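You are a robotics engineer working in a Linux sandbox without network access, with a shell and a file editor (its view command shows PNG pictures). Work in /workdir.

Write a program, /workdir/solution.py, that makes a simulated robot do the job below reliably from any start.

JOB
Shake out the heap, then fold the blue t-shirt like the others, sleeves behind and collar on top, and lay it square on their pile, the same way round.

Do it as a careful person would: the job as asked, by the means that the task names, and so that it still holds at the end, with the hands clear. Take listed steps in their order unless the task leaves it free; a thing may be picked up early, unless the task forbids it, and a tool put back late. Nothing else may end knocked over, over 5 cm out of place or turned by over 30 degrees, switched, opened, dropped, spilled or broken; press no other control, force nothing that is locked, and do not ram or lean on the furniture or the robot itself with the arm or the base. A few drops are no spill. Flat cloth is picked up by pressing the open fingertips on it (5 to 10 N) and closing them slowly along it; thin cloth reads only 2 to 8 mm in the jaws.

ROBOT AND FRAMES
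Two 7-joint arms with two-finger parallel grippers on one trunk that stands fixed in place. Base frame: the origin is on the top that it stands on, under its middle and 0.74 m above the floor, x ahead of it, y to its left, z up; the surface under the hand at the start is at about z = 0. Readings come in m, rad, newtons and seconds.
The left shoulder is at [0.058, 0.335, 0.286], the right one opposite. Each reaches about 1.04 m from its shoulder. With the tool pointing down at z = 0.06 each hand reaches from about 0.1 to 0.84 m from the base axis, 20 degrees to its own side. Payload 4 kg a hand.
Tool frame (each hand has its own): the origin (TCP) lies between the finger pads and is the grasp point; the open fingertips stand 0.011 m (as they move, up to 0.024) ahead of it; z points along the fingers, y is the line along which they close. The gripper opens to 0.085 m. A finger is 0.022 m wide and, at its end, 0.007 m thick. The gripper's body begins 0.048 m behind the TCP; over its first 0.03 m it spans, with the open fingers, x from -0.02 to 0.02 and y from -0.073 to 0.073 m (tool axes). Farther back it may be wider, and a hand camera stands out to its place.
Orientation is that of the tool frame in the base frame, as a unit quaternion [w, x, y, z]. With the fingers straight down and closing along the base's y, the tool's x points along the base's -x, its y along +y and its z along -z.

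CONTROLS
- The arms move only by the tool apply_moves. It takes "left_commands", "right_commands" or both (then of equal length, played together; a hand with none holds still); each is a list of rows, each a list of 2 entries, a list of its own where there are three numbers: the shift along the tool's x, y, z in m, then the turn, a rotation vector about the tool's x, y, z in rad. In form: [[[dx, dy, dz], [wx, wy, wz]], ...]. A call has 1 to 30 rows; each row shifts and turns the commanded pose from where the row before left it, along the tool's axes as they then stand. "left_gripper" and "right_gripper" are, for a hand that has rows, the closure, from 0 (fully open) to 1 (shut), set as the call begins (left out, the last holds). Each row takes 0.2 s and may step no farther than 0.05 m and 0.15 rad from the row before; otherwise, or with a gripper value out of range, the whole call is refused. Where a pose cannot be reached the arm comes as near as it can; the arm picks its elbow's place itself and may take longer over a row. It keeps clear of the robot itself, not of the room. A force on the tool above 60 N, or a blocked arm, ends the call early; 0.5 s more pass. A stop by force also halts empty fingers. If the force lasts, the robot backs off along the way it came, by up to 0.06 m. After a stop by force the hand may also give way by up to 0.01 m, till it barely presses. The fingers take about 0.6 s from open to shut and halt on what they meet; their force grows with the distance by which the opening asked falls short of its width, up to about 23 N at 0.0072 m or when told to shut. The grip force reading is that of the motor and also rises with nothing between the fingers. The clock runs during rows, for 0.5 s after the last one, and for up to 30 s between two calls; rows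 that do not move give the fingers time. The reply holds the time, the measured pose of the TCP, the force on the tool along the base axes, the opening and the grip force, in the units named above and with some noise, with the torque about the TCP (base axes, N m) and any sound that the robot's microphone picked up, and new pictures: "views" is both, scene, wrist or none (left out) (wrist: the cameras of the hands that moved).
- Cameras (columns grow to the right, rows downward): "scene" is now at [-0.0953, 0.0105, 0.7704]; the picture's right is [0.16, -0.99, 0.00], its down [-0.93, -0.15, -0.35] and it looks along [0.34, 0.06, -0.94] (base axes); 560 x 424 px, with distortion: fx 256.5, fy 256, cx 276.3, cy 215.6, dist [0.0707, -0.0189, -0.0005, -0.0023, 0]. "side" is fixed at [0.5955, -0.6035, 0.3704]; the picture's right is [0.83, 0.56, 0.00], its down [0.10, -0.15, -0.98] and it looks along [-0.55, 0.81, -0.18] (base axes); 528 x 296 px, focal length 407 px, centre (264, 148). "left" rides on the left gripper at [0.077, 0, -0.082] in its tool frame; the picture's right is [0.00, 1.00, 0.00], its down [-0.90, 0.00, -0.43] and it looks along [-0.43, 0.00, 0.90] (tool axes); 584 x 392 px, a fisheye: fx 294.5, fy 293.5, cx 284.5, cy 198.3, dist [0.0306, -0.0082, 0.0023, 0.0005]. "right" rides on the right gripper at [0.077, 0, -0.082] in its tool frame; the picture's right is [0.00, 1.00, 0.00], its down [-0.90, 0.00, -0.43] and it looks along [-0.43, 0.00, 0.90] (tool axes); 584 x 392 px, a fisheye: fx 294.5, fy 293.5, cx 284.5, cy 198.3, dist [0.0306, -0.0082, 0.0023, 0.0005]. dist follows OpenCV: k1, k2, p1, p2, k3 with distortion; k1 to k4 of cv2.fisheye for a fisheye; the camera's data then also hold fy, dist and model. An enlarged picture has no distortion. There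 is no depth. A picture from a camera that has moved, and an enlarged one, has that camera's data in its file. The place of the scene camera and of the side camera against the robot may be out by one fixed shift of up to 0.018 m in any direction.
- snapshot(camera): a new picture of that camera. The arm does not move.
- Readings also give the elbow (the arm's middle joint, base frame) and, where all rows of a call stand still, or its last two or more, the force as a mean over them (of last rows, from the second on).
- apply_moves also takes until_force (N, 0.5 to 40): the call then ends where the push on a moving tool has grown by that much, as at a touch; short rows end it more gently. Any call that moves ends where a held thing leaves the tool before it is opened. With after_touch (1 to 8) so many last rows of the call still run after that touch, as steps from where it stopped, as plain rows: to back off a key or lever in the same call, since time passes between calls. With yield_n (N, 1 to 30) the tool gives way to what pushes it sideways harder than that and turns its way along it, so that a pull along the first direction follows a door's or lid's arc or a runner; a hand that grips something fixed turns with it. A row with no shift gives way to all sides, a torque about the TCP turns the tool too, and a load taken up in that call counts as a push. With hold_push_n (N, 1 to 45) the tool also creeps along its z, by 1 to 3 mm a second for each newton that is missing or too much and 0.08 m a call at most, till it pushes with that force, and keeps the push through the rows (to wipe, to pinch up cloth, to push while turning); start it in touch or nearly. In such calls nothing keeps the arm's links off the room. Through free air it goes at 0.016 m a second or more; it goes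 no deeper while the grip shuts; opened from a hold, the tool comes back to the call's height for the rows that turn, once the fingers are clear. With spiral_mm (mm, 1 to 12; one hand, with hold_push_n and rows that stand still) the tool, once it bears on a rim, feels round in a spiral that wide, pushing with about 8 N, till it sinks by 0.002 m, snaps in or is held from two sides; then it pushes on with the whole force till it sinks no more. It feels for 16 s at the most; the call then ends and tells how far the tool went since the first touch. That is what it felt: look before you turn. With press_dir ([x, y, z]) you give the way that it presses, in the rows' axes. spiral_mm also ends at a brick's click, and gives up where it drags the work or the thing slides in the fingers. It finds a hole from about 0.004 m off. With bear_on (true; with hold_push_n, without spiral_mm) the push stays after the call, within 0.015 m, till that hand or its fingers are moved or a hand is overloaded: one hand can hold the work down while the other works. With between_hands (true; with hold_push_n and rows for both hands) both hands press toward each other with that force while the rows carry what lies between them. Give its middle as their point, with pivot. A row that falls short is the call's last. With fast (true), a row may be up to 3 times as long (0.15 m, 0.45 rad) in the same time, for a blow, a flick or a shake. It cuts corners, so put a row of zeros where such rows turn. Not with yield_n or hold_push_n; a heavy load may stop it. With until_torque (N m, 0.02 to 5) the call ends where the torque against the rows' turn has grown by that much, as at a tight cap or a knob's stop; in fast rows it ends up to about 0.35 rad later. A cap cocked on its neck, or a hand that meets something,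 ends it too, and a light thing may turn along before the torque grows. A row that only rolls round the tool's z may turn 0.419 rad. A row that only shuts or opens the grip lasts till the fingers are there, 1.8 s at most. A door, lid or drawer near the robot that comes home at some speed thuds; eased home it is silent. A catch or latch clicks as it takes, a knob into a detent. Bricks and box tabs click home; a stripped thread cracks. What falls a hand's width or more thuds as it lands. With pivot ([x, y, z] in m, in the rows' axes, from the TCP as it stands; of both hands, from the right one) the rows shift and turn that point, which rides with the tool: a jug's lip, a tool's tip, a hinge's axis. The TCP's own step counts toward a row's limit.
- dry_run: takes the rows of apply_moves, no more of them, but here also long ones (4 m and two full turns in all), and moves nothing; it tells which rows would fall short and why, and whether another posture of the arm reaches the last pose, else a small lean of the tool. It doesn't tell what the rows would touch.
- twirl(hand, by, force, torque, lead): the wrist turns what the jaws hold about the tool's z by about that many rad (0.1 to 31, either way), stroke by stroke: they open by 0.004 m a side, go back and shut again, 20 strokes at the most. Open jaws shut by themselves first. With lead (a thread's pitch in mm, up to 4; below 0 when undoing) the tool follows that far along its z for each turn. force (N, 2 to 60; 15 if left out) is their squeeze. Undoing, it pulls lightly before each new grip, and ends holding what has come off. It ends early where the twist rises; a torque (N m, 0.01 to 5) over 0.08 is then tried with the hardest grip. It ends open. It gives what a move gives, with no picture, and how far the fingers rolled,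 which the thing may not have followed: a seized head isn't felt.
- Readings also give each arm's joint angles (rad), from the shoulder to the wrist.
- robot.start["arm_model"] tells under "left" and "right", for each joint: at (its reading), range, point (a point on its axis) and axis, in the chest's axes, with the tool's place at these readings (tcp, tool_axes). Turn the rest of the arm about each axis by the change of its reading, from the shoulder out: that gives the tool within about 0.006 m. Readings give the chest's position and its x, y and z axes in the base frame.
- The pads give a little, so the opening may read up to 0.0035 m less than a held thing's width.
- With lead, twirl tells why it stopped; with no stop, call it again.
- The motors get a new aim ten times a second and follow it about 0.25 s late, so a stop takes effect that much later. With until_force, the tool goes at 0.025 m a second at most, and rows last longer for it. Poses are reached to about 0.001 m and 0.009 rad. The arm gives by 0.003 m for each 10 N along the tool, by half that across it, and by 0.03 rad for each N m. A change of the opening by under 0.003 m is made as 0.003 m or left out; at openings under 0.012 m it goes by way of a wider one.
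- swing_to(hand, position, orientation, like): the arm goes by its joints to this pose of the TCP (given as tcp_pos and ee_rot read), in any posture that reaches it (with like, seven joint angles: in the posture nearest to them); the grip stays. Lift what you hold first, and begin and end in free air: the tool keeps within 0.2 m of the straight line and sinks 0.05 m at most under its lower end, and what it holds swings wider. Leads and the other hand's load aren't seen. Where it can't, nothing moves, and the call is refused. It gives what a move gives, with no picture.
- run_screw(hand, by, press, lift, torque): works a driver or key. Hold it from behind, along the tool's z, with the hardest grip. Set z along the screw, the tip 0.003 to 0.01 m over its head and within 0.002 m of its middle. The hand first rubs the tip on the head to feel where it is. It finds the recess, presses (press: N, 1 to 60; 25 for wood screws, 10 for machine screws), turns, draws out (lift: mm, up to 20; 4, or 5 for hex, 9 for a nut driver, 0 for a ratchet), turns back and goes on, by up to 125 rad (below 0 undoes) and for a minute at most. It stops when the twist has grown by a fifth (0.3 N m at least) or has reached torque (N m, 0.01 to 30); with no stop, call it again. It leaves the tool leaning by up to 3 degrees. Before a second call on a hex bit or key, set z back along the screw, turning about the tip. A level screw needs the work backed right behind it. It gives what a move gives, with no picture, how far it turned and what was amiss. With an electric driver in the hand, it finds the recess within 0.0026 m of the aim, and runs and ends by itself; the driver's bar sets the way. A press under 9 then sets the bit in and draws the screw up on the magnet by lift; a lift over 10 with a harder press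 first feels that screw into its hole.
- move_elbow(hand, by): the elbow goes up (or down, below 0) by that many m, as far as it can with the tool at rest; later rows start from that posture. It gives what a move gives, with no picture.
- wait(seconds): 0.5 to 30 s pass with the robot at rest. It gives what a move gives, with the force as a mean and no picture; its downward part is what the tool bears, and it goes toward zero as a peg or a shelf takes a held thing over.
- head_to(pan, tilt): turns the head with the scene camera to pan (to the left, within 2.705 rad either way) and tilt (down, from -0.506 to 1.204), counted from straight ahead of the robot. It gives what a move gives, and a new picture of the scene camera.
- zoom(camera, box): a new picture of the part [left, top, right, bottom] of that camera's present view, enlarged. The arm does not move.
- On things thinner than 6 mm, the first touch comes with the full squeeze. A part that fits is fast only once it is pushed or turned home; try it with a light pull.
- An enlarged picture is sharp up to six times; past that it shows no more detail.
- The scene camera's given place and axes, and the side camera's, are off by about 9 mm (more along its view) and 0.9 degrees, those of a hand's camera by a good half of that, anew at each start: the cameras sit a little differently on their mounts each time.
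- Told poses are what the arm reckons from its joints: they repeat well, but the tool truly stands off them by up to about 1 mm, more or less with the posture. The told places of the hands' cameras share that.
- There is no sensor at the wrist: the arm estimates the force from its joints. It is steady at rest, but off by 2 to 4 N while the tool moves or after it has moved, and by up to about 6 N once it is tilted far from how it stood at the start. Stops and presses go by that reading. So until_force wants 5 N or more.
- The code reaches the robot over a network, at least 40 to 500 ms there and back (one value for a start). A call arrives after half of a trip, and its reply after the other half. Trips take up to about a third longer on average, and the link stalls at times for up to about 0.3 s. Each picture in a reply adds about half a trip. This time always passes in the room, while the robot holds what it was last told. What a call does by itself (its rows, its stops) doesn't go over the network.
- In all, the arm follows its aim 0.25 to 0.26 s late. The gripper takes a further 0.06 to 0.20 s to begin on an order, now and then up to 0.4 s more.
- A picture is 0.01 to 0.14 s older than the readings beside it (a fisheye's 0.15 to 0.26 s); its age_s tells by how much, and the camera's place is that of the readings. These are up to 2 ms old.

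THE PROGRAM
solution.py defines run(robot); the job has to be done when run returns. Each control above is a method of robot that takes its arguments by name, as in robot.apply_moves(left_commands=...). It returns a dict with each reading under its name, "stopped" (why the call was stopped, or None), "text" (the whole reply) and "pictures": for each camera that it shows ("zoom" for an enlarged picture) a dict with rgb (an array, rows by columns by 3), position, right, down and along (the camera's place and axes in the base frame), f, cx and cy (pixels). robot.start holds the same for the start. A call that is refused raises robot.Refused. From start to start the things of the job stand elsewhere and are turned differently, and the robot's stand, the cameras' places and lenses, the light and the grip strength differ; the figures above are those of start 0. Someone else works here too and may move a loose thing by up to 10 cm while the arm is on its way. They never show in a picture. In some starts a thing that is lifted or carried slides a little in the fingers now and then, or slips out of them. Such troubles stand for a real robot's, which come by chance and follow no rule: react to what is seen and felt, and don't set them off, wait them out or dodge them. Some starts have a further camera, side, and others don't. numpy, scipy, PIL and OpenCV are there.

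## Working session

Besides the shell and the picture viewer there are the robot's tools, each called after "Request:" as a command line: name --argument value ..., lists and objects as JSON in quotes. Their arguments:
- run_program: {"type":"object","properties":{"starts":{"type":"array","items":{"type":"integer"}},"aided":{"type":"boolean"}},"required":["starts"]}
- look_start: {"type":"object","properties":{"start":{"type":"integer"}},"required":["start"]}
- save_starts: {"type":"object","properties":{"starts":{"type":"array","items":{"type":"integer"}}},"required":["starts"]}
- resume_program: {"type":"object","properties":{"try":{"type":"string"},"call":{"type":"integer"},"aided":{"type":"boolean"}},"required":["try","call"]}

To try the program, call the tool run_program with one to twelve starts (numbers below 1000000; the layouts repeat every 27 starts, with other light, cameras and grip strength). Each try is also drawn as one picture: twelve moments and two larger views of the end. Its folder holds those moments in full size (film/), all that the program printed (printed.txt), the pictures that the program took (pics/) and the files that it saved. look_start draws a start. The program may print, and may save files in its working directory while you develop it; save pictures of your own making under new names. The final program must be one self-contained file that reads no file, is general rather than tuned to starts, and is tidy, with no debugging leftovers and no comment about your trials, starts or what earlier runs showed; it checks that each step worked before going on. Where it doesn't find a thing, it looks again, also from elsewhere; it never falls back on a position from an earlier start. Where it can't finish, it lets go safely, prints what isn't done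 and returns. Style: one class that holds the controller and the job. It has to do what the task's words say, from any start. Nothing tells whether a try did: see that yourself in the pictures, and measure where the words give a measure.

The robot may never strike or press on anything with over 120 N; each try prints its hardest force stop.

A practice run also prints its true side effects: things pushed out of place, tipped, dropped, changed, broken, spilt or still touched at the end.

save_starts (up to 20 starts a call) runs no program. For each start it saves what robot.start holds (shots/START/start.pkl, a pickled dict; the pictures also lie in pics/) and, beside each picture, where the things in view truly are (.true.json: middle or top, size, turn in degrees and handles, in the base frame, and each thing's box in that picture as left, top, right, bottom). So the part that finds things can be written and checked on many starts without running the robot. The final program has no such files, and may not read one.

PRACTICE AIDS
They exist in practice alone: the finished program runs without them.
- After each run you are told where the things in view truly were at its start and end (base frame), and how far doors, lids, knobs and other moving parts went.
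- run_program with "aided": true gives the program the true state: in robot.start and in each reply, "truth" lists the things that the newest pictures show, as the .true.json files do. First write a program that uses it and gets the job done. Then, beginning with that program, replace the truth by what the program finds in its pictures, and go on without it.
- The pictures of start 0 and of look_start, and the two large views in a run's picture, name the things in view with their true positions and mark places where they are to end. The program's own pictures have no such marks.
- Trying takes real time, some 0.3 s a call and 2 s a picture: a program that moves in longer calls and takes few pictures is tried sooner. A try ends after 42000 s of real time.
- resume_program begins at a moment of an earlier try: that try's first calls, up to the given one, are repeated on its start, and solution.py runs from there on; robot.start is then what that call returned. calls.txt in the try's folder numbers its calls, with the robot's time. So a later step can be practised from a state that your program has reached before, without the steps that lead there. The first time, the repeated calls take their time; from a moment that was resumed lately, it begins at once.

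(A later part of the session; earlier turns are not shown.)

```bash
awk '/===== 4/{exit} 1' /tmp/f.txt | grep -v "stops so far" | head -75; cd /workdir; grep -c MISS runs/013_*/log.txt | tr '\n' ' '; grep "MISS" runs/013_start{21,11,6,13,23,26,9,14,3}/log.txt | cut -c1-170
```

```text
===== 0
  PLAN cost 75 strain 11.6 handicap 0 stacking_plan of 4 8.0s clear {'llean': '9@18', 'rlean': '27@19', 'smooth': 28}
[0, 6, 7, 8, 11, 12, 13, 14, 15, 17, 19, 21, 24, 25, 26, 27, 28, 29, 30, 31, 32, 34, 36, 38, 40, 41, 42, 49] 12
37 apply_moves[1] trial<run<<module>  
     l tip [0.3292, 0.5412, 0.2289] yaw/lean [2.03, -0.11, -0.05] [-1.0, 0.1, -0.3, 2.0, -0.0, 1.0, 1.8]
     r tip [0.3309, -0.5395, 0.2309] yaw/lean [-0.22, 0.07, 0.08] [-0.1, 0.2, 0.5, 1.9, 0.0, 1.1, -2.8]
38 swing_to[] swing<trial<run  
     l tip [0.2167, 0.1525, 0.2792] yaw/lean [0.53, -0.27, -0.1] [1.6, -0.2, 0.3, 2.1, 0.4, 1.3, 1.1]
39 swing_to[] swing<trial<run  
     r tip [0.3333, 0.23, 0.2798] yaw/lean [6.72, -0.05, -0.18] [0.8, 0.7, -0.7, 1.0, 0.4, 1.4, 2.2]
40 apply_moves[17] follow<follow<trial  
     l tip [-0.0815, 0.21, 0.2813] yaw/lean [-0.52, -0.13, -0.05] [2.1, -0.2, -0.3, 2.0, -0.0, 1.4, 1.2]
     r tip [0.0412, 0.1506, 0.2801] yaw/lean [5.77, 0.12, 0.06] [1.2, 0.5, -0.6, 1.2, 0.1, 1.5, 0.9]
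41 apply_moves[16] follow<follow<trial  
     l tip [-0.0662, 0.5233, 0.2812] yaw/lean [4.95, -0.08, 0.02] [2.7, -0.3, -1.0, 2.0, -0.3, 1.4, 0.8]
     r tip [-0.0354, 0.3895, 0.281] yaw/lean [5.11, -0.09, -0.31] [1.7, 0.9, -0.2, 0.6, 0.4, 1.4, 0.2]
42 head_to[] turn_head<trial<run  
43 snapshot[] picture<turn_head<trial  
44 apply_moves[3] follow<follow<trial  
     l tip [-0.0642, 0.5223, 0.2384] yaw/lean [4.93, -0.12, -0.03] [2.7, -0.2, -1.1, 2.1, -0.3, 1.2, 0.8]
     r tip [-0.0336, 0.3912, 0.2403] yaw/lean [5.3, -0.2, -0.31] [1.8, 0.9, -0.2, 0.7, 0.5, 1.3, 0.3]
45 apply_moves[7] follow<follow<trial  
     l tip [-0.1592, 0.4953, 0.1456] yaw/lean [4.94, -0.15, -0.1] [2.8, 0.4, -1.0, 2.2, 0.2, 0.9, 0.6]
     r tip [-0.125, 0.3601, 0.1444] yaw/lean [4.99, 0.02, -0.3] [1.8, 0.9, -0.2, 1.0, 0.3, 1.0, -0.2]
46 apply_moves[7] follow<follow<trial  
     l tip [-0.2616, 0.4691, 0.0572] yaw/lean [4.97, -0.17, -0.13] [2.9, 0.7, -0.8, 2.0, 0.4, 0.8, 0.6]
     r tip [-0.2271, 0.3342, 0.0572] yaw/lean [5.0, 0.25, -0.3] [1.8, 1.0, -0.3, 1.2, 0.2, 0.6, -0.2]
47 apply_moves[5] follow<follow<let_go  
     l tip [-0.2899, 0.4601, 0.0709] yaw/lean [4.97, -0.18, -0.16] [2.8, 0.7, -0.8, 1.9, 0.4, 0.8, 0.7]
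     r tip [-0.2559, 0.3271, 0.0711] yaw/lean [5.0, 0.33, -0.27] [1.7, 1.0, -0.4, 1.2, 0.2, 0.7, -0.2]
48 apply_moves[22] follow<follow<withdraw  
     l tip [0.151, 0.1599, 0.2793] yaw/lean [0.04, -0.19, -0.11] [1.6, -0.2, 0.1, 2.1, 0.2, 1.4, 1.6]
     r tip [0.2877, 0.1637, 0.2812] yaw/lean [6.18, 0.01, -0.1] [0.8, 0.6, -0.7, 1.2, 0.3, 1.4, 1.7]
49 apply_moves[21] follow<follow<withdraw  
     l tip [0.33, 0.5385, 0.2308] yaw/lean [1.78, 0.19, -0.45] [0.7, 0.3, 1.1, 2.0, 0.3, 1.0, 1.6]
     r tip [0.3265, -0.5418, 0.2314] yaw/lean [4.69, 0.18, 0.06] [-0.6, 0.2, -0.1, 1.8, 0.2, 1.2, 2.0]
  PLAN cost 130 strain 18.6 handicap 0 stacking_plan of 2 3.0s clear {'llean': '14@16', 'rpos': '9@11', 'rlean': '40@17', 'ryaw': '9@10', 'rroll': '6@10', 'smooth': 36}
[0, 5, 6, 7, 10, 11, 15, 17, 19, 21, 24, 25, 26, 27, 28, 29, 30, 31, 32, 34, 36, 38, 40, 47] 10
50 apply_moves[1] trial<run<<module>  
     l tip [0.33, 0.5384, 0.2308] yaw/lean [1.78, 0.19, -0.45] [0.7, 0.3, 1.1, 2.0, 0.3, 1.0, 1.6]
     r tip [0.3257, -0.5423, 0.2313] yaw/lean [4.69, 0.18, 0.06] [-0.6, 0.2, -0.1, 1.8, 0.2, 1.2, 2.0]
51 swing_to[] swing<trial<run  
     l tip [0.4802, 0.149, 0.2802] yaw/lean [2.37, -0.47, -0.17] [1.4, 0.2, 0.8, 1.8, 0.3, 0.9, 0.0]
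52 swing_to[] swing<trial<run  
     r tip [0.5684, 0.043, 0.2797] yaw/lean [2.27, -0.12, -0.15] [0.6, 0.6, -0.0, 1.0, -0.0, 1.3, -1.5]
53 apply_moves[21] follow<follow<trial  
     l tip [-0.1208, 0.251, 0.2755] yaw/lean [2.44, -0.12, -0.08] [2.2, -0.1, -0.5, 2.0, -0.1, 1.4, -1.9]
     r tip [-0.0056, 0.1756, 0.2792] yaw/lean [2.53, 0.14, 0.03] [1.5, 0.5, -0.2, 1.2, -0.0, 1.4, -2.3]
54 apply_moves[20] follow<follow<trial  
     l tip [-0.0937, 0.4847, 0.2752] yaw/lean [8.13, -0.13, 0.03] [2.7, -0.2, -1.0, 2.0, -0.2, 1.4, -2.3]
     r tip [-0.0537, 0.3506, 0.277] yaw/lean [2.19, -0.32, -0.38] [1.8, 0.8, -0.3, 0.9, 0.7, 1.3, -3.1]
     | right hand out of reach, approached as far as the arm can: row 16 (row 16: the arm would meet the robot's body; short by 0.003 m and 0.087 rad)
55 apply_moves[5] follow<follow<trial  
     l tip [-0.0921, 0.4879, 0.2763] yaw/lean [8.12, -0.13, 0.03] [2.7, -0.2, -1.0, 2.0, -0.2, 1.4, -2.3]
     r tip [-0.0536, 0.3506, 0.2772] yaw/lean [2.19, -0.32, -0.38] [1.8, 0.8, -0.3, 0.9, 0.7, 1.3, -3.1]
     | right hand out of reach, approached as far as the arm can: row 1 (row 1: the arm would meet the robot's body; short by 0.003 m and 0.105 rad)
56 apply_moves[5] follow<follow<trial  
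     l tip [-0.0905, 0.4914, 0.2776] yaw/lean [8.11, -0.13, 0.03] [2.7, -0.2, -1.0, 2.0, -0.2, 1.4, -2.3]
     r tip [-0.0536, 0.3506, 0.277] yaw/lean [2.19, -0.32, -0.38] [1.8, 0.8, -0.3, 0.9, 0.7, 1.3, -3.1]
     | right hand out of reach, approached as far as the arm can: row 1 (row 1: the arm would meet the robot's body; short by 0.003 m and 0.105 rad)
FAILED an arm fell short
57 apply_moves[10] retrace<trial<run  
     l tip [-0.0886, 0.4938, 0.2774] yaw/lean [8.1, -0.13, 0.03] [2.7, -0.2, -1.0, 2.0, -0.2, 1.4, -2.3]
     r tip [-0.0536, 0.3506, 0.2771] yaw/lean [2.19, -0.32, -0.38] [1.8, 0.8, -0.3, 0.9, 0.7, 1.3, -3.1]
     | right hand out of reach, approached as far as the arm can: row 1 (row 1: the arm would meet the robot's body; short by 0.003 m and 0.105 rad)
58 apply_moves[9] retrace<trial<run  
     l tip [-0.189, 0.3684, 0.2807] yaw/lean [8.39, -0.05, 0.03] [2.4, -0.1, -0.8, 1.9, -0.0, 1.3, -2.2]
     r tip [-0.1171, 0.2492, 0.2796] yaw/lean [2.19, 0.12, -0.13] [1.6, 0.6, -0.5, 1.0, 0.2, 1.3, -2.9]
59 apply_moves[9] retrace<trial<run  
     l tip [-0.0631, 0.1913, 0.2802] yaw/lean [2.56, -0.09, -0.11] [2.1, -0.2, -0.2, 2.0, -0.0, 1.4, -1.7]
     r tip [0.0686, 0.1404, 0.281] yaw/lean [2.73, 0.08, 0.1] [1.2, 0.6, -0.6, 1.2, 0.2, 1.5, -2.1]
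60 apply_moves[9] retrace<trial<run  
     l tip [0.2014, 0.1684, 0.2788] yaw/lean [2.43, -0.25, -0.2] [1.8, -0.2, 0.4, 2.1, 0.3, 1.4, -0.8]
     r tip [0.3163, 0.0908, 0.2817] yaw/lean [2.54, 0.04, 0.13] [0.8, 0.6, -0.5, 1.1, 0.3, 1.6, -1.8]
61 apply_moves[9] retrace<trial<run  
runs/013_start0/log.txt:0 runs/013_start11/log.txt:3 runs/013_start13/log.txt:0 runs/013_start14/log.txt:6 runs/013_start19/log.txt:1 runs/013_start21/log.txt:6 runs/013_start23/log.txt:6 runs/013_start26/log.txt:0 runs/013_start3/log.txt:1 runs/013_start4/log.txt:1 runs/013_start6/log.txt:0 runs/013_start9/log.txt:3 runs/013_start21/log.txt:  MISS 0.002 drift 1.25 {'left': [2.5, 0.5, -0.7, 2.3, 0.1, 0.5, 0.3], 'right': [1.7, 0.8, -0.1, 1.6, 0.1, 0.1, 1.0]}
runs/013_start21/log.txt:  MISS 0.001 drift 1.18 {'left': [2.4, 0.5, -0.7, 2.3, 0.0, 0.6, 0.5], 'right': [1.7, 0.8, -0.1, 1.7, 0.0, 0.2, 1.0]}
runs/013_start21/log.txt:  MISS 0.003 drift 1.79 {'left': [0.5, 0.2, 1.0, 2.0, 0.2, 1.1, 1.8], 'right': [-0.1, 0.2, 0.6, 1.8, -0.0, 1.2, 2.3]}
runs/013_start21/log.txt:  MISS 0.002 drift 1.09 {'left': [2.6, 0.5, -0.7, 2.3, 0.1, 0.4, 0.2], 'right': [1.7, 0.8, -0.1, 1.6, 0.4, 0.2, 0.7]}
runs/013_start21/log.txt:  MISS 0.001 drift 1.03 {'left': [2.4, 0.5, -0.7, 2.3, 0.1, 0.6, 0.3], 'right': [1.7, 0.8, -0.1, 1.6, 0.4, 0.3, 0.7]}
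runs/013_start21/log.txt:  MISS 0.001 drift 1.98 {'left': [0.7, 0.3, 1.0, 2.0, 0.3, 1.0, 2.1], 'right': [-0.1, 0.2, 0.5, 1.9, 0.0, 1.2, 1.4]}
runs/013_start11/log.txt:  MISS 0.007 drift 1.09 {'left': [2.9, 0.8, -0.6, 1.6, 0.3, 1.1, 1.0], 'right': [2.2, 1.0, -0.0, 0.9, 0.2, 1.0, -0.5]}
runs/013_start11/log.txt:  MISS 0.004 drift 1.86 {'left': [0.6, 0.3, 1.1, 1.9, 0.1, 1.1, 1.7], 'right': [-0.4, 0.2, 0.1, 1.8, 0.1, 1.2, 2.1]}
runs/013_start11/log.txt:  MISS 0.005 drift 0.03 {'left': [0.7, 0.3, 1.0, 2.0, 0.3, 1.0, 2.1], 'right': [-0.3, 0.2, 0.3, 1.8, 0.1, 1.2, 1.4]}
runs/013_start23/log.txt:  MISS 0.001 drift 1.15 {'left': [2.4, 0.6, -0.6, 2.2, 0.1, 0.6, 0.3], 'right': [1.7, 0.8, -0.2, 1.6, 0.1, 0.2, 1.0]}
runs/013_start23/log.txt:  MISS 0.001 drift 1.09 {'left': [2.3, 0.6, -0.7, 2.1, 0.1, 0.7, 0.4], 'right': [1.7, 0.7, -0.2, 1.7, 0.1, 0.3, 1.0]}
runs/013_start23/log.txt:  MISS 0.005 drift 1.95 {'left': [0.4, 0.2, 1.0, 1.9, 0.1, 1.1, 2.0], 'right': [-0.3, 0.2, 0.4, 1.8, -0.0, 1.2, 2.3]}
runs/013_start23/log.txt:  MISS 0.002 drift 1.02 {'left': [2.4, 0.6, -0.7, 2.2, 0.2, 0.6, 0.3], 'right': [1.7, 0.8, -0.2, 1.6, 0.2, 0.3, 0.9]}
runs/013_start23/log.txt:  MISS 0.001 drift 0.92 {'left': [2.3, 0.6, -0.7, 2.1, 0.2, 0.7, 0.3], 'right': [1.7, 0.7, -0.2, 1.6, 0.2, 0.4, 0.9]}
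runs/013_start23/log.txt:  MISS 0.003 drift 1.70 {'left': [0.5, 0.3, 1.0, 1.9, 0.1, 1.1, 2.3], 'right': [-0.1, 0.2, 0.6, 1.9, -0.0, 1.2, 1.5]}
runs/013_start9/log.txt:  MISS 0.003 drift 0.44 {'left': [2.0, -0.3, -0.5, 2.1, -0.3, 1.3, 0.9], 'right': [1.7, 0.6, -0.2, 1.2, 0.1, 1.2, -2.0]}
runs/013_start9/log.txt:  MISS 0.001 drift 0.50 {'left': [2.0, -0.2, -0.6, 2.1, -0.3, 1.1, 0.9], 'right': [1.7, 0.6, -0.1, 1.3, 0.2, 1.1, -2.1]}
runs/013_start9/log.txt:  MISS 0.005 drift 2.30 {'left': [0.4, 0.2, 1.0, 2.0, 0.1, 1.1, 2.4], 'right': [-0.1, 0.2, 0.6, 1.9, -0.0, 1.2, -1.6]}
runs/013_start14/log.txt:  MISS 0.002 drift 1.13 {'left': [2.4, 0.6, -0.7, 2.2, 0.1, 0.5, 0.3], 'right': [1.7, 0.8, -0.1, 1.7, 0.2, 0.2, 1.0]}
runs/013_start14/log.txt:  MISS 0.001 drift 1.05 {'left': [2.2, 0.6, -0.7, 2.2, 0.1, 0.7, 0.4], 'right': [1.7, 0.7, -0.2, 1.7, 0.2, 0.3, 1.1]}
runs/013_start14/log.txt:  MISS 0.004 drift 1.76 {'left': [0.4, 0.2, 1.0, 1.9, 0.1, 1.1, 1.9], 'right': [-0.2, 0.2, 0.4, 1.8, 0.0, 1.2, 2.3]}
runs/013_start14/log.txt:  MISS 0.002 drift 1.10 {'left': [2.4, 0.6, -0.7, 2.3, 0.2, 0.5, 0.2], 'right': [1.7, 0.8, -0.1, 1.6, 0.3, 0.2, 1.0]}
runs/013_start14/log.txt:  MISS 0.002 drift 1.00 {'left': [2.3, 0.6, -0.7, 2.2, 0.1, 0.7, 0.3], 'right': [1.7, 0.7, -0.2, 1.7, 0.2, 0.3, 1.0]}
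runs/013_start14/log.txt:  MISS 0.002 drift 1.80 {'left': [0.5, 0.3, 1.0, 1.9, 0.2, 1.1, 2.3], 'right': [-0.1, 0.2, 0.6, 1.9, -0.0, 1.2, 1.5]}
runs/013_start3/log.txt:  MISS 0.005 drift 0.08 {'left': [0.4, 0.3, 1.1, 1.9, 0.0, 1.2, 1.7], 'right': [-0.2, 0.2, 0.4, 1.8, 0.0, 1.2, -0.8]}
```

```bash
cd /workdir/dev; wc -l src/*; cat build.sh; cat src/a_head.py
```

```text
  139 src/a_head.py
  295 src/b_motion.py
  321 src/c_see.py
   57 src/d_room.py
  258 src/e_cloth.py
  188 src/f_job.py
 1258 total
#!/bin/bash
cd /workdir/dev; cat src/[a-f]_*.py > /workdir/solution.py
for n in "$@"; do cat $n >> /workdir/solution.py; done
"""Shakes out a heaped blue t-shirt, folds it like those on the pile and lays it on top of them."""
import itertools
from contextlib import suppress
from types import SimpleNamespace

import cv2
import numpy as np
from scipy.ndimage import map_coordinates
from scipy.optimize import least_squares, minimize
from scipy.spatial.transform import Rotation

HANDS = ("left", "right")
SIDE = {"left": 1, "right": -1}

# The robot: link lengths, and balls (x, y, z, radius) that stand for its shape.
UPPER_ARM, FOREARM, WRIST_TO_TCP, TCP_TO_TIP, FULL_GAP = 0.4208, 0.3143, 0.3095, 0.024, 0.085
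HAND_BALLS = np.array([
    [0, 0.015, 0.008, 0.014], [0, -0.015, 0.008, 0.014], [0, 0.024, -0.03, 0.018], [0, -0.024, -0.03, 0.018],
    [0, 0.036, -0.068, 0.026], [0, -0.036, -0.068, 0.026], [0, 0, -0.115, 0.042], [0.077, 0, -0.092, 0.038],
    [0.055, 0, -0.16, 0.04], [0, 0, -0.18, 0.046], [0, 0, -0.245, 0.046], [0, 0, -0.31, 0.052]])
UPPER_ARM_BALLS = np.array([[0.32, 0, 0, 0.066], [0.24, 0, 0, 0.068], [0.16, 0.015, 0, 0.072], [0.08, 0.01, 0, 0.068],
                            [0, 0.03, 0, 0.07], [0, -0.015, 0, 0.07]])
ARM_RADII = np.r_[HAND_BALLS[:, 3], 0.045, 0.045, 0.05, 0.055, UPPER_ARM_BALLS[:, 3]]
JOINT_MARGINS = np.array([[0.12, 0.1, 0.12, 0.35, 0.15, 0.12, 0.15], [-0.12, -0.1, -0.12, -0.08, -0.15, -0.12, -0.15]]).T
STEEPEST_LEAN = 0.95
MAST_BALLS = np.array(
    [[0, 0, 0.02, 0.05], [0, 0, 0.07, 0.045], [0.055, 0, 0.095, 0.035], [-0.055, 0, 0.095, 0.035], [-0.09, 0, 0.8, 0.095]]
    + [[-0.17 * (z - 0.1), 0, z, 0.037 - 0.03 * z] for z in np.arange(0.15, 0.73, 0.05)])
PARK = {hand: np.array([0.33, 0.54 * SIDE[hand]]) for hand in HANDS}
PARK_HEIGHT, HANG_HEIGHT, FETCH_HEIGHT = 0.23, 0.47, 0.38
PASSAGE = ((0.17, 0.14), (0, 0.165))
HANDIEST = np.array([0.42, 0.04])
FRONT_VIEW = dict(pan=0.0, tilt=1.05)

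# How far a waypoint lets the tool stray: in yaw, in lean and from level fingertips (rad), and from its place (m).
FREE, LOOSE, HANG, CARRY = (1.0, 0.6, 9, 0), (0.7, 0.45, 9, 0), (0.45, 0.6, 9, 0.012), (0.3, 0.45, 9, 0)
PLACE, PINCH, FIXED, ROAM = (0.12, 0.25, 9, 0), (0.12, 0.35, 0.01, 0), (0.004, 0.004, 9, 0), (1.5, 0.6, 9, 0.025)
THREAD = (0.45, 0.6, 9, 0.04)

# The things. A t-shirt's outline is given as (along, across), from the middle of its hem.
BASIN_HALF, BASIN_HEIGHT = np.array([0.1475, 0.1125]), 0.085
BASIN_SEARCH = (np.array([0.55, 0.0]), 0.3)
HEAP_HEIGHT, PILE_HEIGHT, COLLAR_RISE = 0.115, 0.04, 0.012
HALF_OUTLINE = np.array([[0, 0.154], [0.24, 0.158], [0.25, 0.195], [0.305, 0.215], [0.38, 0.165], [0.415, 0.068], [0.43, 0.05], [0.416, 0.02]])
OUTLINE = np.vstack([HALF_OUTLINE, HALF_OUTLINE[::-1] * [1, -1]])
SHIRT_LENGTH, HEM_WIDTH = OUTLINE[:, 0].max(), 2 * OUTLINE[0, 1]
PRINT_AT = np.array([0.273, 0])
HALF_HUNG = np.array([[-0.02, 0.23], [0.04, 0.23], [0.1, 0.16], [0.31, 0.155]])
HUNG_OUTLINE = np.vstack([HALF_HUNG, HALF_HUNG[::-1] * [1, -1]])
SHIRT_AREA = cv2.contourArea(OUTLINE.astype(np.float32))
STATIONS = np.arange(0.05, 0.38, 0.02)
CELL = 0.003


class Unfinished(Exception):
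    """The job cannot be carried on."""


class Setback(Exception):
    """A step went wrong, so the shirt has to be looked at afresh."""


class Blocked(Setback):
    """A step cannot be done with the shirt where it lies."""


def unit(angle):
    return np.stack([np.cos(angle), np.sin(angle)], -1)


def bearing(vector):
    return np.arctan2(vector[..., 1], vector[..., 0])


def length(vector):
    return np.linalg.norm(vector, axis=-1)


def wrap(angle):
    return (angle + np.pi) % (2 * np.pi) - np.pi


def turned(points, angle):
    """Plane points turned about the origin."""
    x, y = np.moveaxis(np.asarray(points, float), -1, 0)
    return np.stack([x * np.cos(angle) - y * np.sin(angle), x * np.sin(angle) + y * np.cos(angle)], -1)


def lifted(places, height):
    return np.concatenate([places, np.full_like(places[..., :1], height)], -1)


def box(centre, angle, half, height=0.0):
    return SimpleNamespace(centre=np.array(centre, float), angle=angle, half=np.array(half, float), height=height)


def local(frame, points):
    return turned(points - frame.centre, -frame.angle)


def placed(frame, points):
    return frame.centre + turned(points, frame.angle)


def box_distance(shape, points):
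    """Distance of plane points from a rectangle, negative inside it."""
    over = np.abs(local(shape, points)) - shape.half
    return length(np.maximum(over, 0)) + np.minimum(over.max(-1), 0)


def box_corners(shape):
    return placed(shape, shape.half * [[1, 1], [-1, 1], [-1, -1], [1, -1]])


def along_edges(polygon, count):
    """So many evenly spaced points round a polygon."""
    ring = np.vstack([polygon, polygon[:1]])
    run = np.r_[0, np.cumsum(length(np.diff(ring, axis=0)))]
    at = np.linspace(0, run[-1], count, endpoint=False)
    return np.stack([np.interp(at, run, ring[:, 0]), np.interp(at, run, ring[:, 1])], -1)


def waypoint(place, height, yaw, freedom, lean=(0, 0)):
    """A place for the fingertips. The jaws close across the yaw; the wrist would like to lean that way."""
    return np.r_[place, height, yaw, lean, freedom]


class ShirtFolder:
    def __init__(self, robot):
        self.robot, self.state = robot, robot.start
        self.model = {hand: SimpleNamespace(**{key: np.array(value) for key, value in model.items()})
                      for hand, model in robot.start["arm_model"].items() if hand in HANDS}
        self.chest = np.array(robot.start["chest position"])
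        self.shoulder = {hand: self.chest + np.r_[model.point[0, :2], model.point[1, 2]] for hand, model in self.model.items()}
        columns = [[*self.shoulder[hand][:2], z, 0.05 + 0.04 * z] for hand in HANDS for z in np.linspace(0.04, 0.29, 5)]
        self.body = np.vstack([MAST_BALLS, columns])
        self.mount = {camera: np.zeros(9) for camera in ("scene",) + HANDS}
        self.view = self.table = self.basin = self.basin_way = self.pile = None
        self.tucked = None
```

```bash
cd /workdir/dev; cat src/b_motion.py
```

```text
    # ---- Planning: the fingertips' way is given, the arms' postures along it are chosen ----

    def azimuth(self, hand, place):
        return bearing(np.asarray(place)[..., :2] - self.shoulder[hand][:2])

    def posture(self, hand, joints):
        """The tool's pose at these joint angles, the joints' axes, and balls that stand for the arm."""
        model = self.model[hand]
        turns = Rotation.from_rotvec(((joints - model.at)[..., None] * model.axis).reshape(-1, 3)).as_matrix()
        frame, place = np.broadcast_to(np.eye(3), (*joints.shape[:-1], 3, 3)), self.chest
        points, hinges = [], []
        for turn, link, axis in zip(np.moveaxis(turns.reshape(*joints.shape, 3, 3), -3, 0),
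                                    np.diff(model.point, axis=0, prepend=0), model.axis):
            place = place + frame @ link
            points.append(place), hinges.append(frame @ axis)
            frame = frame @ turn
        tcp, axes = place + frame @ (model.tcp - model.point[6]), frame @ model.tool_axes.T
        balls = [tcp[..., None, :] + HAND_BALLS[:, :3] @ np.swapaxes(axes, -1, -2),
                 points[5][..., None, :] + np.linspace(0.25, 1, 4)[:, None] * (points[3] - points[5])[..., None, :],
                 points[1][..., None, :] + UPPER_ARM_BALLS[:, :2] @ np.stack([(points[3] - points[1]) / UPPER_ARM, hinges[1]], -2)]
        return SimpleNamespace(joints=joints, tcp=tcp, axes=axes, points=np.stack(points, -2), hinges=np.stack(hinges, -2),
                               balls=np.concatenate(balls, -2))

    def elbow_up(self, hand, route):
        """Rough joint angles along a route, with the tool upright and the arm in front of the mast."""
        arm = route[:, :3] + (0, 0, WRIST_TO_TCP + TCP_TO_TIP) - self.shoulder[hand]
        azimuth, radius = np.unwrap(bearing(arm)), np.maximum(length(arm[:, :2]), 0.26)
        behind = (SIDE[hand] * route[:, 1] < 0) & (SIDE[hand] * azimuth < -1.5)
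        azimuth[behind], radius[behind] = np.maximum(SIDE[hand] * azimuth[behind], -1.75) * SIDE[hand], 0.53
        chord = np.minimum(np.hypot(radius, arm[:, 2]), 0.68)
        pitch = np.arctan2(radius, arm[:, 2]) - np.arccos((UPPER_ARM ** 2 + chord ** 2 - FOREARM ** 2) / (2 * UPPER_ARM * chord))
        bend = np.arccos((chord ** 2 - UPPER_ARM ** 2 - FOREARM ** 2) / (2 * UPPER_ARM * FOREARM))
        spin, zero = np.sign(self.model[hand].axis[0, 2]), 0 * pitch
        return np.stack([spin * azimuth, pitch, zero, bend, zero, np.pi - pitch - bend, spin * (route[:, 3] - azimuth - np.pi)], -1)

    @staticmethod
    def overlap(balls, radii, others, other_radii):
        """How far each ball comes too near to the nearest of the others."""
        squares = (balls ** 2).sum(-1)[..., None] + (others ** 2).sum(-1)[..., None, :] - 2 * balls @ np.swapaxes(others, -1, -2)
        return np.maximum(0.012 + radii - (np.sqrt(np.abs(squares)) - other_radii).min(-1), 0) / 0.004

    @staticmethod
    def headroom(balls, things):
        """How far each ball of an arm is from the things and, unless it stands for a finger, from the table."""
        gaps = [np.maximum(box_distance(thing, balls[..., :2]), balls[..., 2] - thing.height) for thing in things]
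        return np.min(gaps + [balls[..., 2] + np.where(np.arange(len(ARM_RADII)) < 4, 1, 0.008)], 0) - ARM_RADII

    def strain(self, hand, arm, route, things):
        """What speaks against an arm's postures along a route, as residuals for each waypoint."""
        _, jaws, down = np.moveaxis(arm.axes, -1, 0)
        limits = self.model[hand].range + JOINT_MARGINS
        excess = np.concatenate([
            (np.abs(arm.joints - limits.mean(1)) - np.ptp(limits, axis=1) / 2) / 0.04,
            (0.6 - np.hypot(arm.joints[..., [1, 5]], np.cos(arm.joints[..., [2, 4]]))) / 0.08,
            (0.016 - self.headroom(arm.balls, things)) / 0.004, (down[..., 2:] + np.cos(STEEPEST_LEAN)) / 0.04], -1)
        return np.concatenate([
            (arm.tcp + TCP_TO_TIP * down - route[:, :3]) / (0.003 + route[:, 9:] * (1, 1, 0.3)),
            (down + np.c_[np.sin(route[:, 4:6]), np.cos(length(route[:, 4:6]))]) / route[:, 7:8],
            wrap(bearing(jaws) - np.pi / 2 - route[:, 3])[..., None] / route[:, 6:7], jaws[..., 2:] / route[:, 8:9],
            arm.joints[..., [4, 6]] / 6, np.maximum(excess, 0),
            self.overlap(arm.balls[..., :18, :], ARM_RADII[:18], self.body[:, :3], self.body[:, 3]),
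            self.overlap(arm.balls[..., :10, :], ARM_RADII[:10], arm.balls[..., 16:, :], ARM_RADII[16:])], -1)

    def draft(self, routes, onward=False, handicap=0):
        """A rough plan, with more waypoints between the given ones. Onward ones start from the arms' present postures."""
        keys = [0]
        for step in np.abs(np.diff(np.array(list(routes.values())), axis=1)).max(0):
            keys.append(keys[-1] + int(max(length(step[:3]) / 0.11, step[3] / 0.7)) + 1)
        plan = SimpleNamespace(hands=tuple(routes), keys=keys, onward=onward, handicap=handicap, routes={}, arms={})
        for hand, route in routes.items():
            route, column = np.array(route), self.shoulder[hand][:2]
            table = np.c_[route, np.unwrap(self.azimuth(hand, route)), length(route[:, :2] - column), route[:, 6] == FREE[0]]
            *dense, azimuth, radius, free = (np.interp(np.arange(keys[-1] + 1), keys, entry) for entry in table.T)
            plan.routes[hand] = dense = np.transpose(dense)
            dense[free > 0, :2] = (column + radius[:, None] * unit(azimuth))[free > 0]
            joints = self.elbow_up(hand, dense)
            if onward:
                joints[:, 1] *= np.sign(np.cos(self.joints(hand)[2]))
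                joints += self.joints(hand) - joints[0]
            plan.arms[hand] = self.posture(hand, joints)
        return plan

    def refine(self, plan, things, rounds):
        """Fits a plan's joint angles to its routes by damped Gauss-Newton steps.

        The arms follow rows with the least joint motion, so swinging an elbow round under a still tool is costly here."""
        joints = np.hstack([plan.arms[hand].joints for hand in plan.hands])
        count, width = joints.shape
        parts = {hand: slice(7 * index, 7 * index + 7) for index, hand in enumerate(plan.hands)}
        idle = [self.posture(hand, self.joints(hand)).balls for hand in HANDS if hand not in parts]
        nudges, index = np.vstack([np.zeros(width), 1e-4 * np.eye(width)])[:, None], np.arange(count)

        def judge(candidate):
            arms = {hand: self.posture(hand, (candidate + nudges)[..., part]) for hand, part in parts.items()}
            one, other = [arm.balls for arm in arms.values()] + idle
            misses = [arm.tcp + TCP_TO_TIP * arm.axes[..., 2] - plan.routes[hand][:, :3] for hand, arm in arms.items()]
            terms = np.concatenate([self.strain(hand, arm, plan.routes[hand], things) for hand, arm in arms.items()]
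                                   + [(misses[0] - misses[-1]) / 0.015, self.overlap(one, ARM_RADII, other, ARM_RADII)], -1)
            stiffness = np.tile(np.eye(width) / 0.5 ** 2, (count - 1, 1, 1))
            for hand, arm in arms.items():
                points, hinges = ((entry[0, 1:] + entry[0, :-1]) / 2 for entry in (arm.points, arm.hinges))
                swing = np.linalg.svd(np.concatenate([np.cross(hinges, points), hinges], -1))[0][..., -1] / 0.04
                stiffness[:, parts[hand], parts[hand]] += swing[:, None] * swing[..., None]
            steps = np.diff(candidate, axis=0)
            pulls = np.einsum("nij,nj->ni", stiffness, steps)
            return (terms[0] ** 2).sum() + (pulls * steps).sum(), terms, stiffness, pulls

        best, damping = judge(joints), 100.0
        for _ in range(rounds):
            cost, terms, stiffness, pulls = best
            slopes = (terms[1:] - terms[0]) / 1e-4
            normal = np.zeros((count, width, count, width))
            normal[index, :, index] = np.einsum("inm,jnm->nij", slopes, slopes) + damping * np.eye(width)
            normal[0, :, 0] += 1e9 * plan.onward * np.eye(width)
            for first, second in itertools.product((0, 1), repeat=2):
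                normal[index[:-1] + first, :, index[:-1] + second] += stiffness * (-1) ** (first + second)
            gradient = np.einsum("inm,nm->ni", slopes, terms[0]) - np.diff(pulls, axis=0, prepend=0, append=0)
            step = np.linalg.solve(normal.reshape(joints.size, -1), -gradient.ravel()).reshape(joints.shape)
            step /= np.maximum(np.abs(step).max(1, keepdims=True) / 0.4, 1)
            trial = judge(joints + step)
            if trial[0] >= cost:
                damping *= 5
                continue
            joints, best, damping = joints + step, trial, damping / 3
            if trial[0] > 0.995 * cost and damping < 10:
                break
        plan.cost, plan.strain, plan.terms, plan.clear = best[0], (best[1][0] ** 2).sum(-1).max(), best[1][0], True
        for hand, part in parts.items():
            plan.arms[hand] = arm = self.posture(hand, joints[:, part])
            miss = (plan.routes[hand][:, :3] - TCP_TO_TIP * arm.axes[..., 2] - arm.tcp) * (plan.routes[hand][:, 9:] == 0)
            arm.tcp = arm.tcp + miss
            plan.clear &= length(miss).max() < 0.02 and self.headroom(arm.balls + miss[:, None], things).min() > 0.004
        return plan

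    def easiest(self, drafts, things):
        """The best of some drafts, refined."""
        for rounds, kept in ((8, 3), (40, 1)):
            drafts = sorted((self.refine(plan, things, rounds) for plan in drafts), key=lambda plan: plan.cost + plan.handicap)[:kept]
        return drafts[0]

    def parked(self, hand, near=None):
        """The waypoint off to the side, with the wrist rolled as it is at the waypoint near."""
        roll = 0 if near is None else np.clip(near[3] - self.azimuth(hand, near) - np.pi, -2.6, 2.6)
        return waypoint(PARK[hand], PARK_HEIGHT, self.azimuth(hand, PARK[hand]) + np.pi + roll, FREE)

    def drafts(self, choices, back=True, flip=np.pi):
        """Drafts from the parking places along each choice of routes, for all flips of the yaws that the wrists allow."""
        found = []
        for routes in choices:
            variants = []
            for hand, route in routes.items():
                route = np.array(route)
                roll = self.elbow_up(hand, route)[route[:, 6] < LOOSE[0], 6] * np.sign(self.model[hand].axis[0, 2])
                turns = [turn for turn in flip * np.arange(-6, 7) if np.abs(roll + turn).max() < 3.6]
                flipped = [route + turn * np.eye(10)[3] for turn in turns or [-flip * np.round(roll.mean() / flip)]]
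                variants.append([[self.parked(hand, r[0]), *r] + [self.parked(hand, r[-1])] * back for r in flipped])
            found += [self.draft(dict(zip(routes, variant))) for variant in itertools.product(*variants)]
        return found

    # ---- Moving ----

    def call(self, control, **arguments):
        try:
            reply = getattr(self.robot, control)(**arguments)
        except self.robot.Refused as refusal:
            self.state = self.robot.wait(seconds=0.5)
            raise Blocked(f"{control} was refused: {refusal}") from refusal
        if "left_tcp_pos" in reply:
            self.state = reply
        return reply

    def joints(self, hand):
        return np.array(self.state[hand + "_joint angles"])

    def pose(self, hand):
        return np.array(self.state[hand + "_tcp_pos"]), Rotation.from_quat(np.roll(self.state[hand + "_ee_rot"], -1))

    def here(self, hand):
        """The hand's present pose as a waypoint."""
        tcp, rotation = self.pose(hand)
        _, jaws, down = rotation.as_matrix().T
        usual = self.azimuth(hand, tcp) + np.pi + np.sign(self.model[hand].axis[0, 2]) * self.joints(hand)[4::2].sum()
        tip = tcp + TCP_TO_TIP * down
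        return waypoint(tip[:2], tip[2], usual + wrap(bearing(jaws) - np.pi / 2 - usual), CARRY, np.arcsin(-down[:2]))

    def rows(self, poses, step):
        """Rows from where the hands stand through poses, a list of (TCP, rotation) for each hand."""
        rows = {hand: [] for hand in poses}
        last = {hand: self.pose(hand) for hand in poses}
        for goals in zip(*poses.values()):
            moves = {hand: (goal[0] - last[hand][0], (last[hand][1].inv() * goal[1]).as_rotvec())
                     for hand, goal in zip(poses, goals)}
            count = int(max(max(length(shift) / step, length(turn) / max(3 * step, 0.1)) for shift, turn in moves.values())) + 1
            for hand, goal in zip(poses, goals):
                shift, turn = moves[hand]
                frames = last[hand][1] * Rotation.from_rotvec(np.arange(count)[:, None] / count * turn)
                rows[hand] += [[row.tolist(), (turn / count).tolist()] for row in frames.inv().apply(shift / count)]
                last[hand] = goal
        return rows

    def move(self, poses, step=0.049, gap=None, rest=0, **options):
        """Moves through poses after some rows of rest; gap sets the jaws as the move begins. A load goes in short stages."""
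        rows = self.rows(poses, step)
        rows = {hand: [[[0, 0, 0], [0, 0, 0]]] * rest + rows[hand] for hand in rows}
        if gap is not None:
            options.update({hand + "_gripper": max(1 - gap / FULL_GAP, 0) for hand in rows})
        count, loaded = len(next(iter(rows.values()))), min(self.state[hand + "_finger_gap"] for hand in rows) < 0.012
        stage = 8 if "until_force" in options else 10 if loaded else 30
        for part in np.array_split(np.arange(count), -(-count // stage)):
            reply = self.call("apply_moves", **{hand + "_commands": [rows[hand][i] for i in part] for hand in rows}, **options)
            if reply["stopped"] or "out of reach" in reply["text"]:
                break
        return reply

    def shifted(self, shifts):
        """Poses for moves of the hands, by lists of shifts from where they stand."""
        return {hand: [(self.pose(hand)[0] + shift, self.pose(hand)[1]) for shift in shifts[hand]] for hand in shifts}

    @staticmethod
    def stretch_of(plan, first, last):
        """A plan's poses from its waypoint first to its waypoint last, forward or backward, without the first."""
        sense = 1 if last > first else -1
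        span = range(plan.keys[first] + sense, plan.keys[last] + sense, sense)
        return {hand: [(arm.tcp[i], Rotation.from_matrix(arm.axes[i])) for i in span] for hand, arm in plan.arms.items()}

    def travel(self, poses, **options):
        """Moves through poses to the last one, even if something slips from the jaws or an arm lags on the way."""
        for _ in range(3):
            reply = self.move(poses, **options)
            gaps = self.nearest(poses)
            if gaps[-1] < 0.015 and not reply["stopped"]:
                return reply
            if reply["stopped"] and "left the tool" not in reply["stopped"]:
                break
            poses = {hand: poses[hand][min(gaps.argmin() + 1, len(gaps) - 1):] for hand in poses}
        raise Blocked(reply["stopped"] or "an arm fell short")

    def follow(self, plan, first, last, **options):
        return self.travel(self.stretch_of(plan, first, last), **options)

    def nearest(self, poses):
        """How far the hands are from each of some poses."""
        return np.max([length([tcp for tcp, _ in poses[hand]] - self.pose(hand)[0]) for hand in poses], 0)

    def retrace(self, plan, first, last):
        """Goes back to a plan's waypoint first, from wherever the hands stand on the way to its waypoint last."""
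        poses = self.stretch_of(plan, last, first)
        nearest = self.nearest(poses).argmin()
        self.travel({hand: poses[hand][nearest:] for hand in poses}, step=0.035)

    def withdraw(self, plan, first):
        """Takes the empty hands along the rest of a plan. If an arm sticks, they go on by their joints, stage by stage."""
        last = len(plan.keys) - 1
        try:
            self.follow(plan, first, last)
        except Blocked:
            reached = plan.keys[first] + 1 + self.nearest(self.stretch_of(plan, first, last)).argmin()
            for index, hand in itertools.product([key for key in plan.keys if key >= reached], plan.hands):
                with suppress(Blocked):
                    self.swing(hand, plan.arms[hand], index)
            self.park()

    def swing(self, hand, arm, index=0):
        """Takes an arm by its joints to one of its planned postures."""
        orientation = np.roll(Rotation.from_matrix(arm.axes[index]).as_quat(), 1)
        return self.call("swing_to", hand=hand, position=arm.tcp[index].tolist(), orientation=orientation.tolist(),
                         like=arm.joints[index].tolist())

    def set_out(self, plan, **options):
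        """Takes the parked hands to a plan's first waypoint."""
        if not plan.clear:
            raise Blocked("there is no room for the hands")
        for hand, arm in plan.arms.items():
            self.swing(hand, arm)
        return self.follow(plan, 0, 1, **options)

    def park(self):
        """Lets go, lifts the hands clear and takes them aside, if need be by way of a place in front."""
        def away():
            return sorted((hand for hand in HANDS if length(self.pose(hand)[0][:2] - PARK[hand]) > 0.03),
                          key=lambda hand: -SIDE[hand] * self.pose(hand)[0][1])

        for hand in away():
            rise = max(0.2 - self.pose(hand)[0][2], 0)
            self.move(self.shifted({hand: [(0, 0, rise)]}), gap=max(self.state[hand + "_finger_gap"], 0.03), rest=1)
        for via in (None, None, (0.15, 0.1), (0.4, 0.1), (0.4, 0.3)):
            for hand in away():
                goal = self.parked(hand, self.here(hand))
                stops = [goal] if via is None else [waypoint(np.multiply(via, (1, SIDE[hand])), 0.3, np.pi, FREE), goal]
                for stop in stops:
                    with suppress(Blocked):
                        self.swing(hand, self.posture(hand, self.elbow_up(hand, stop[None])))
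        if away():
            raise Unfinished("an arm is stuck")
```

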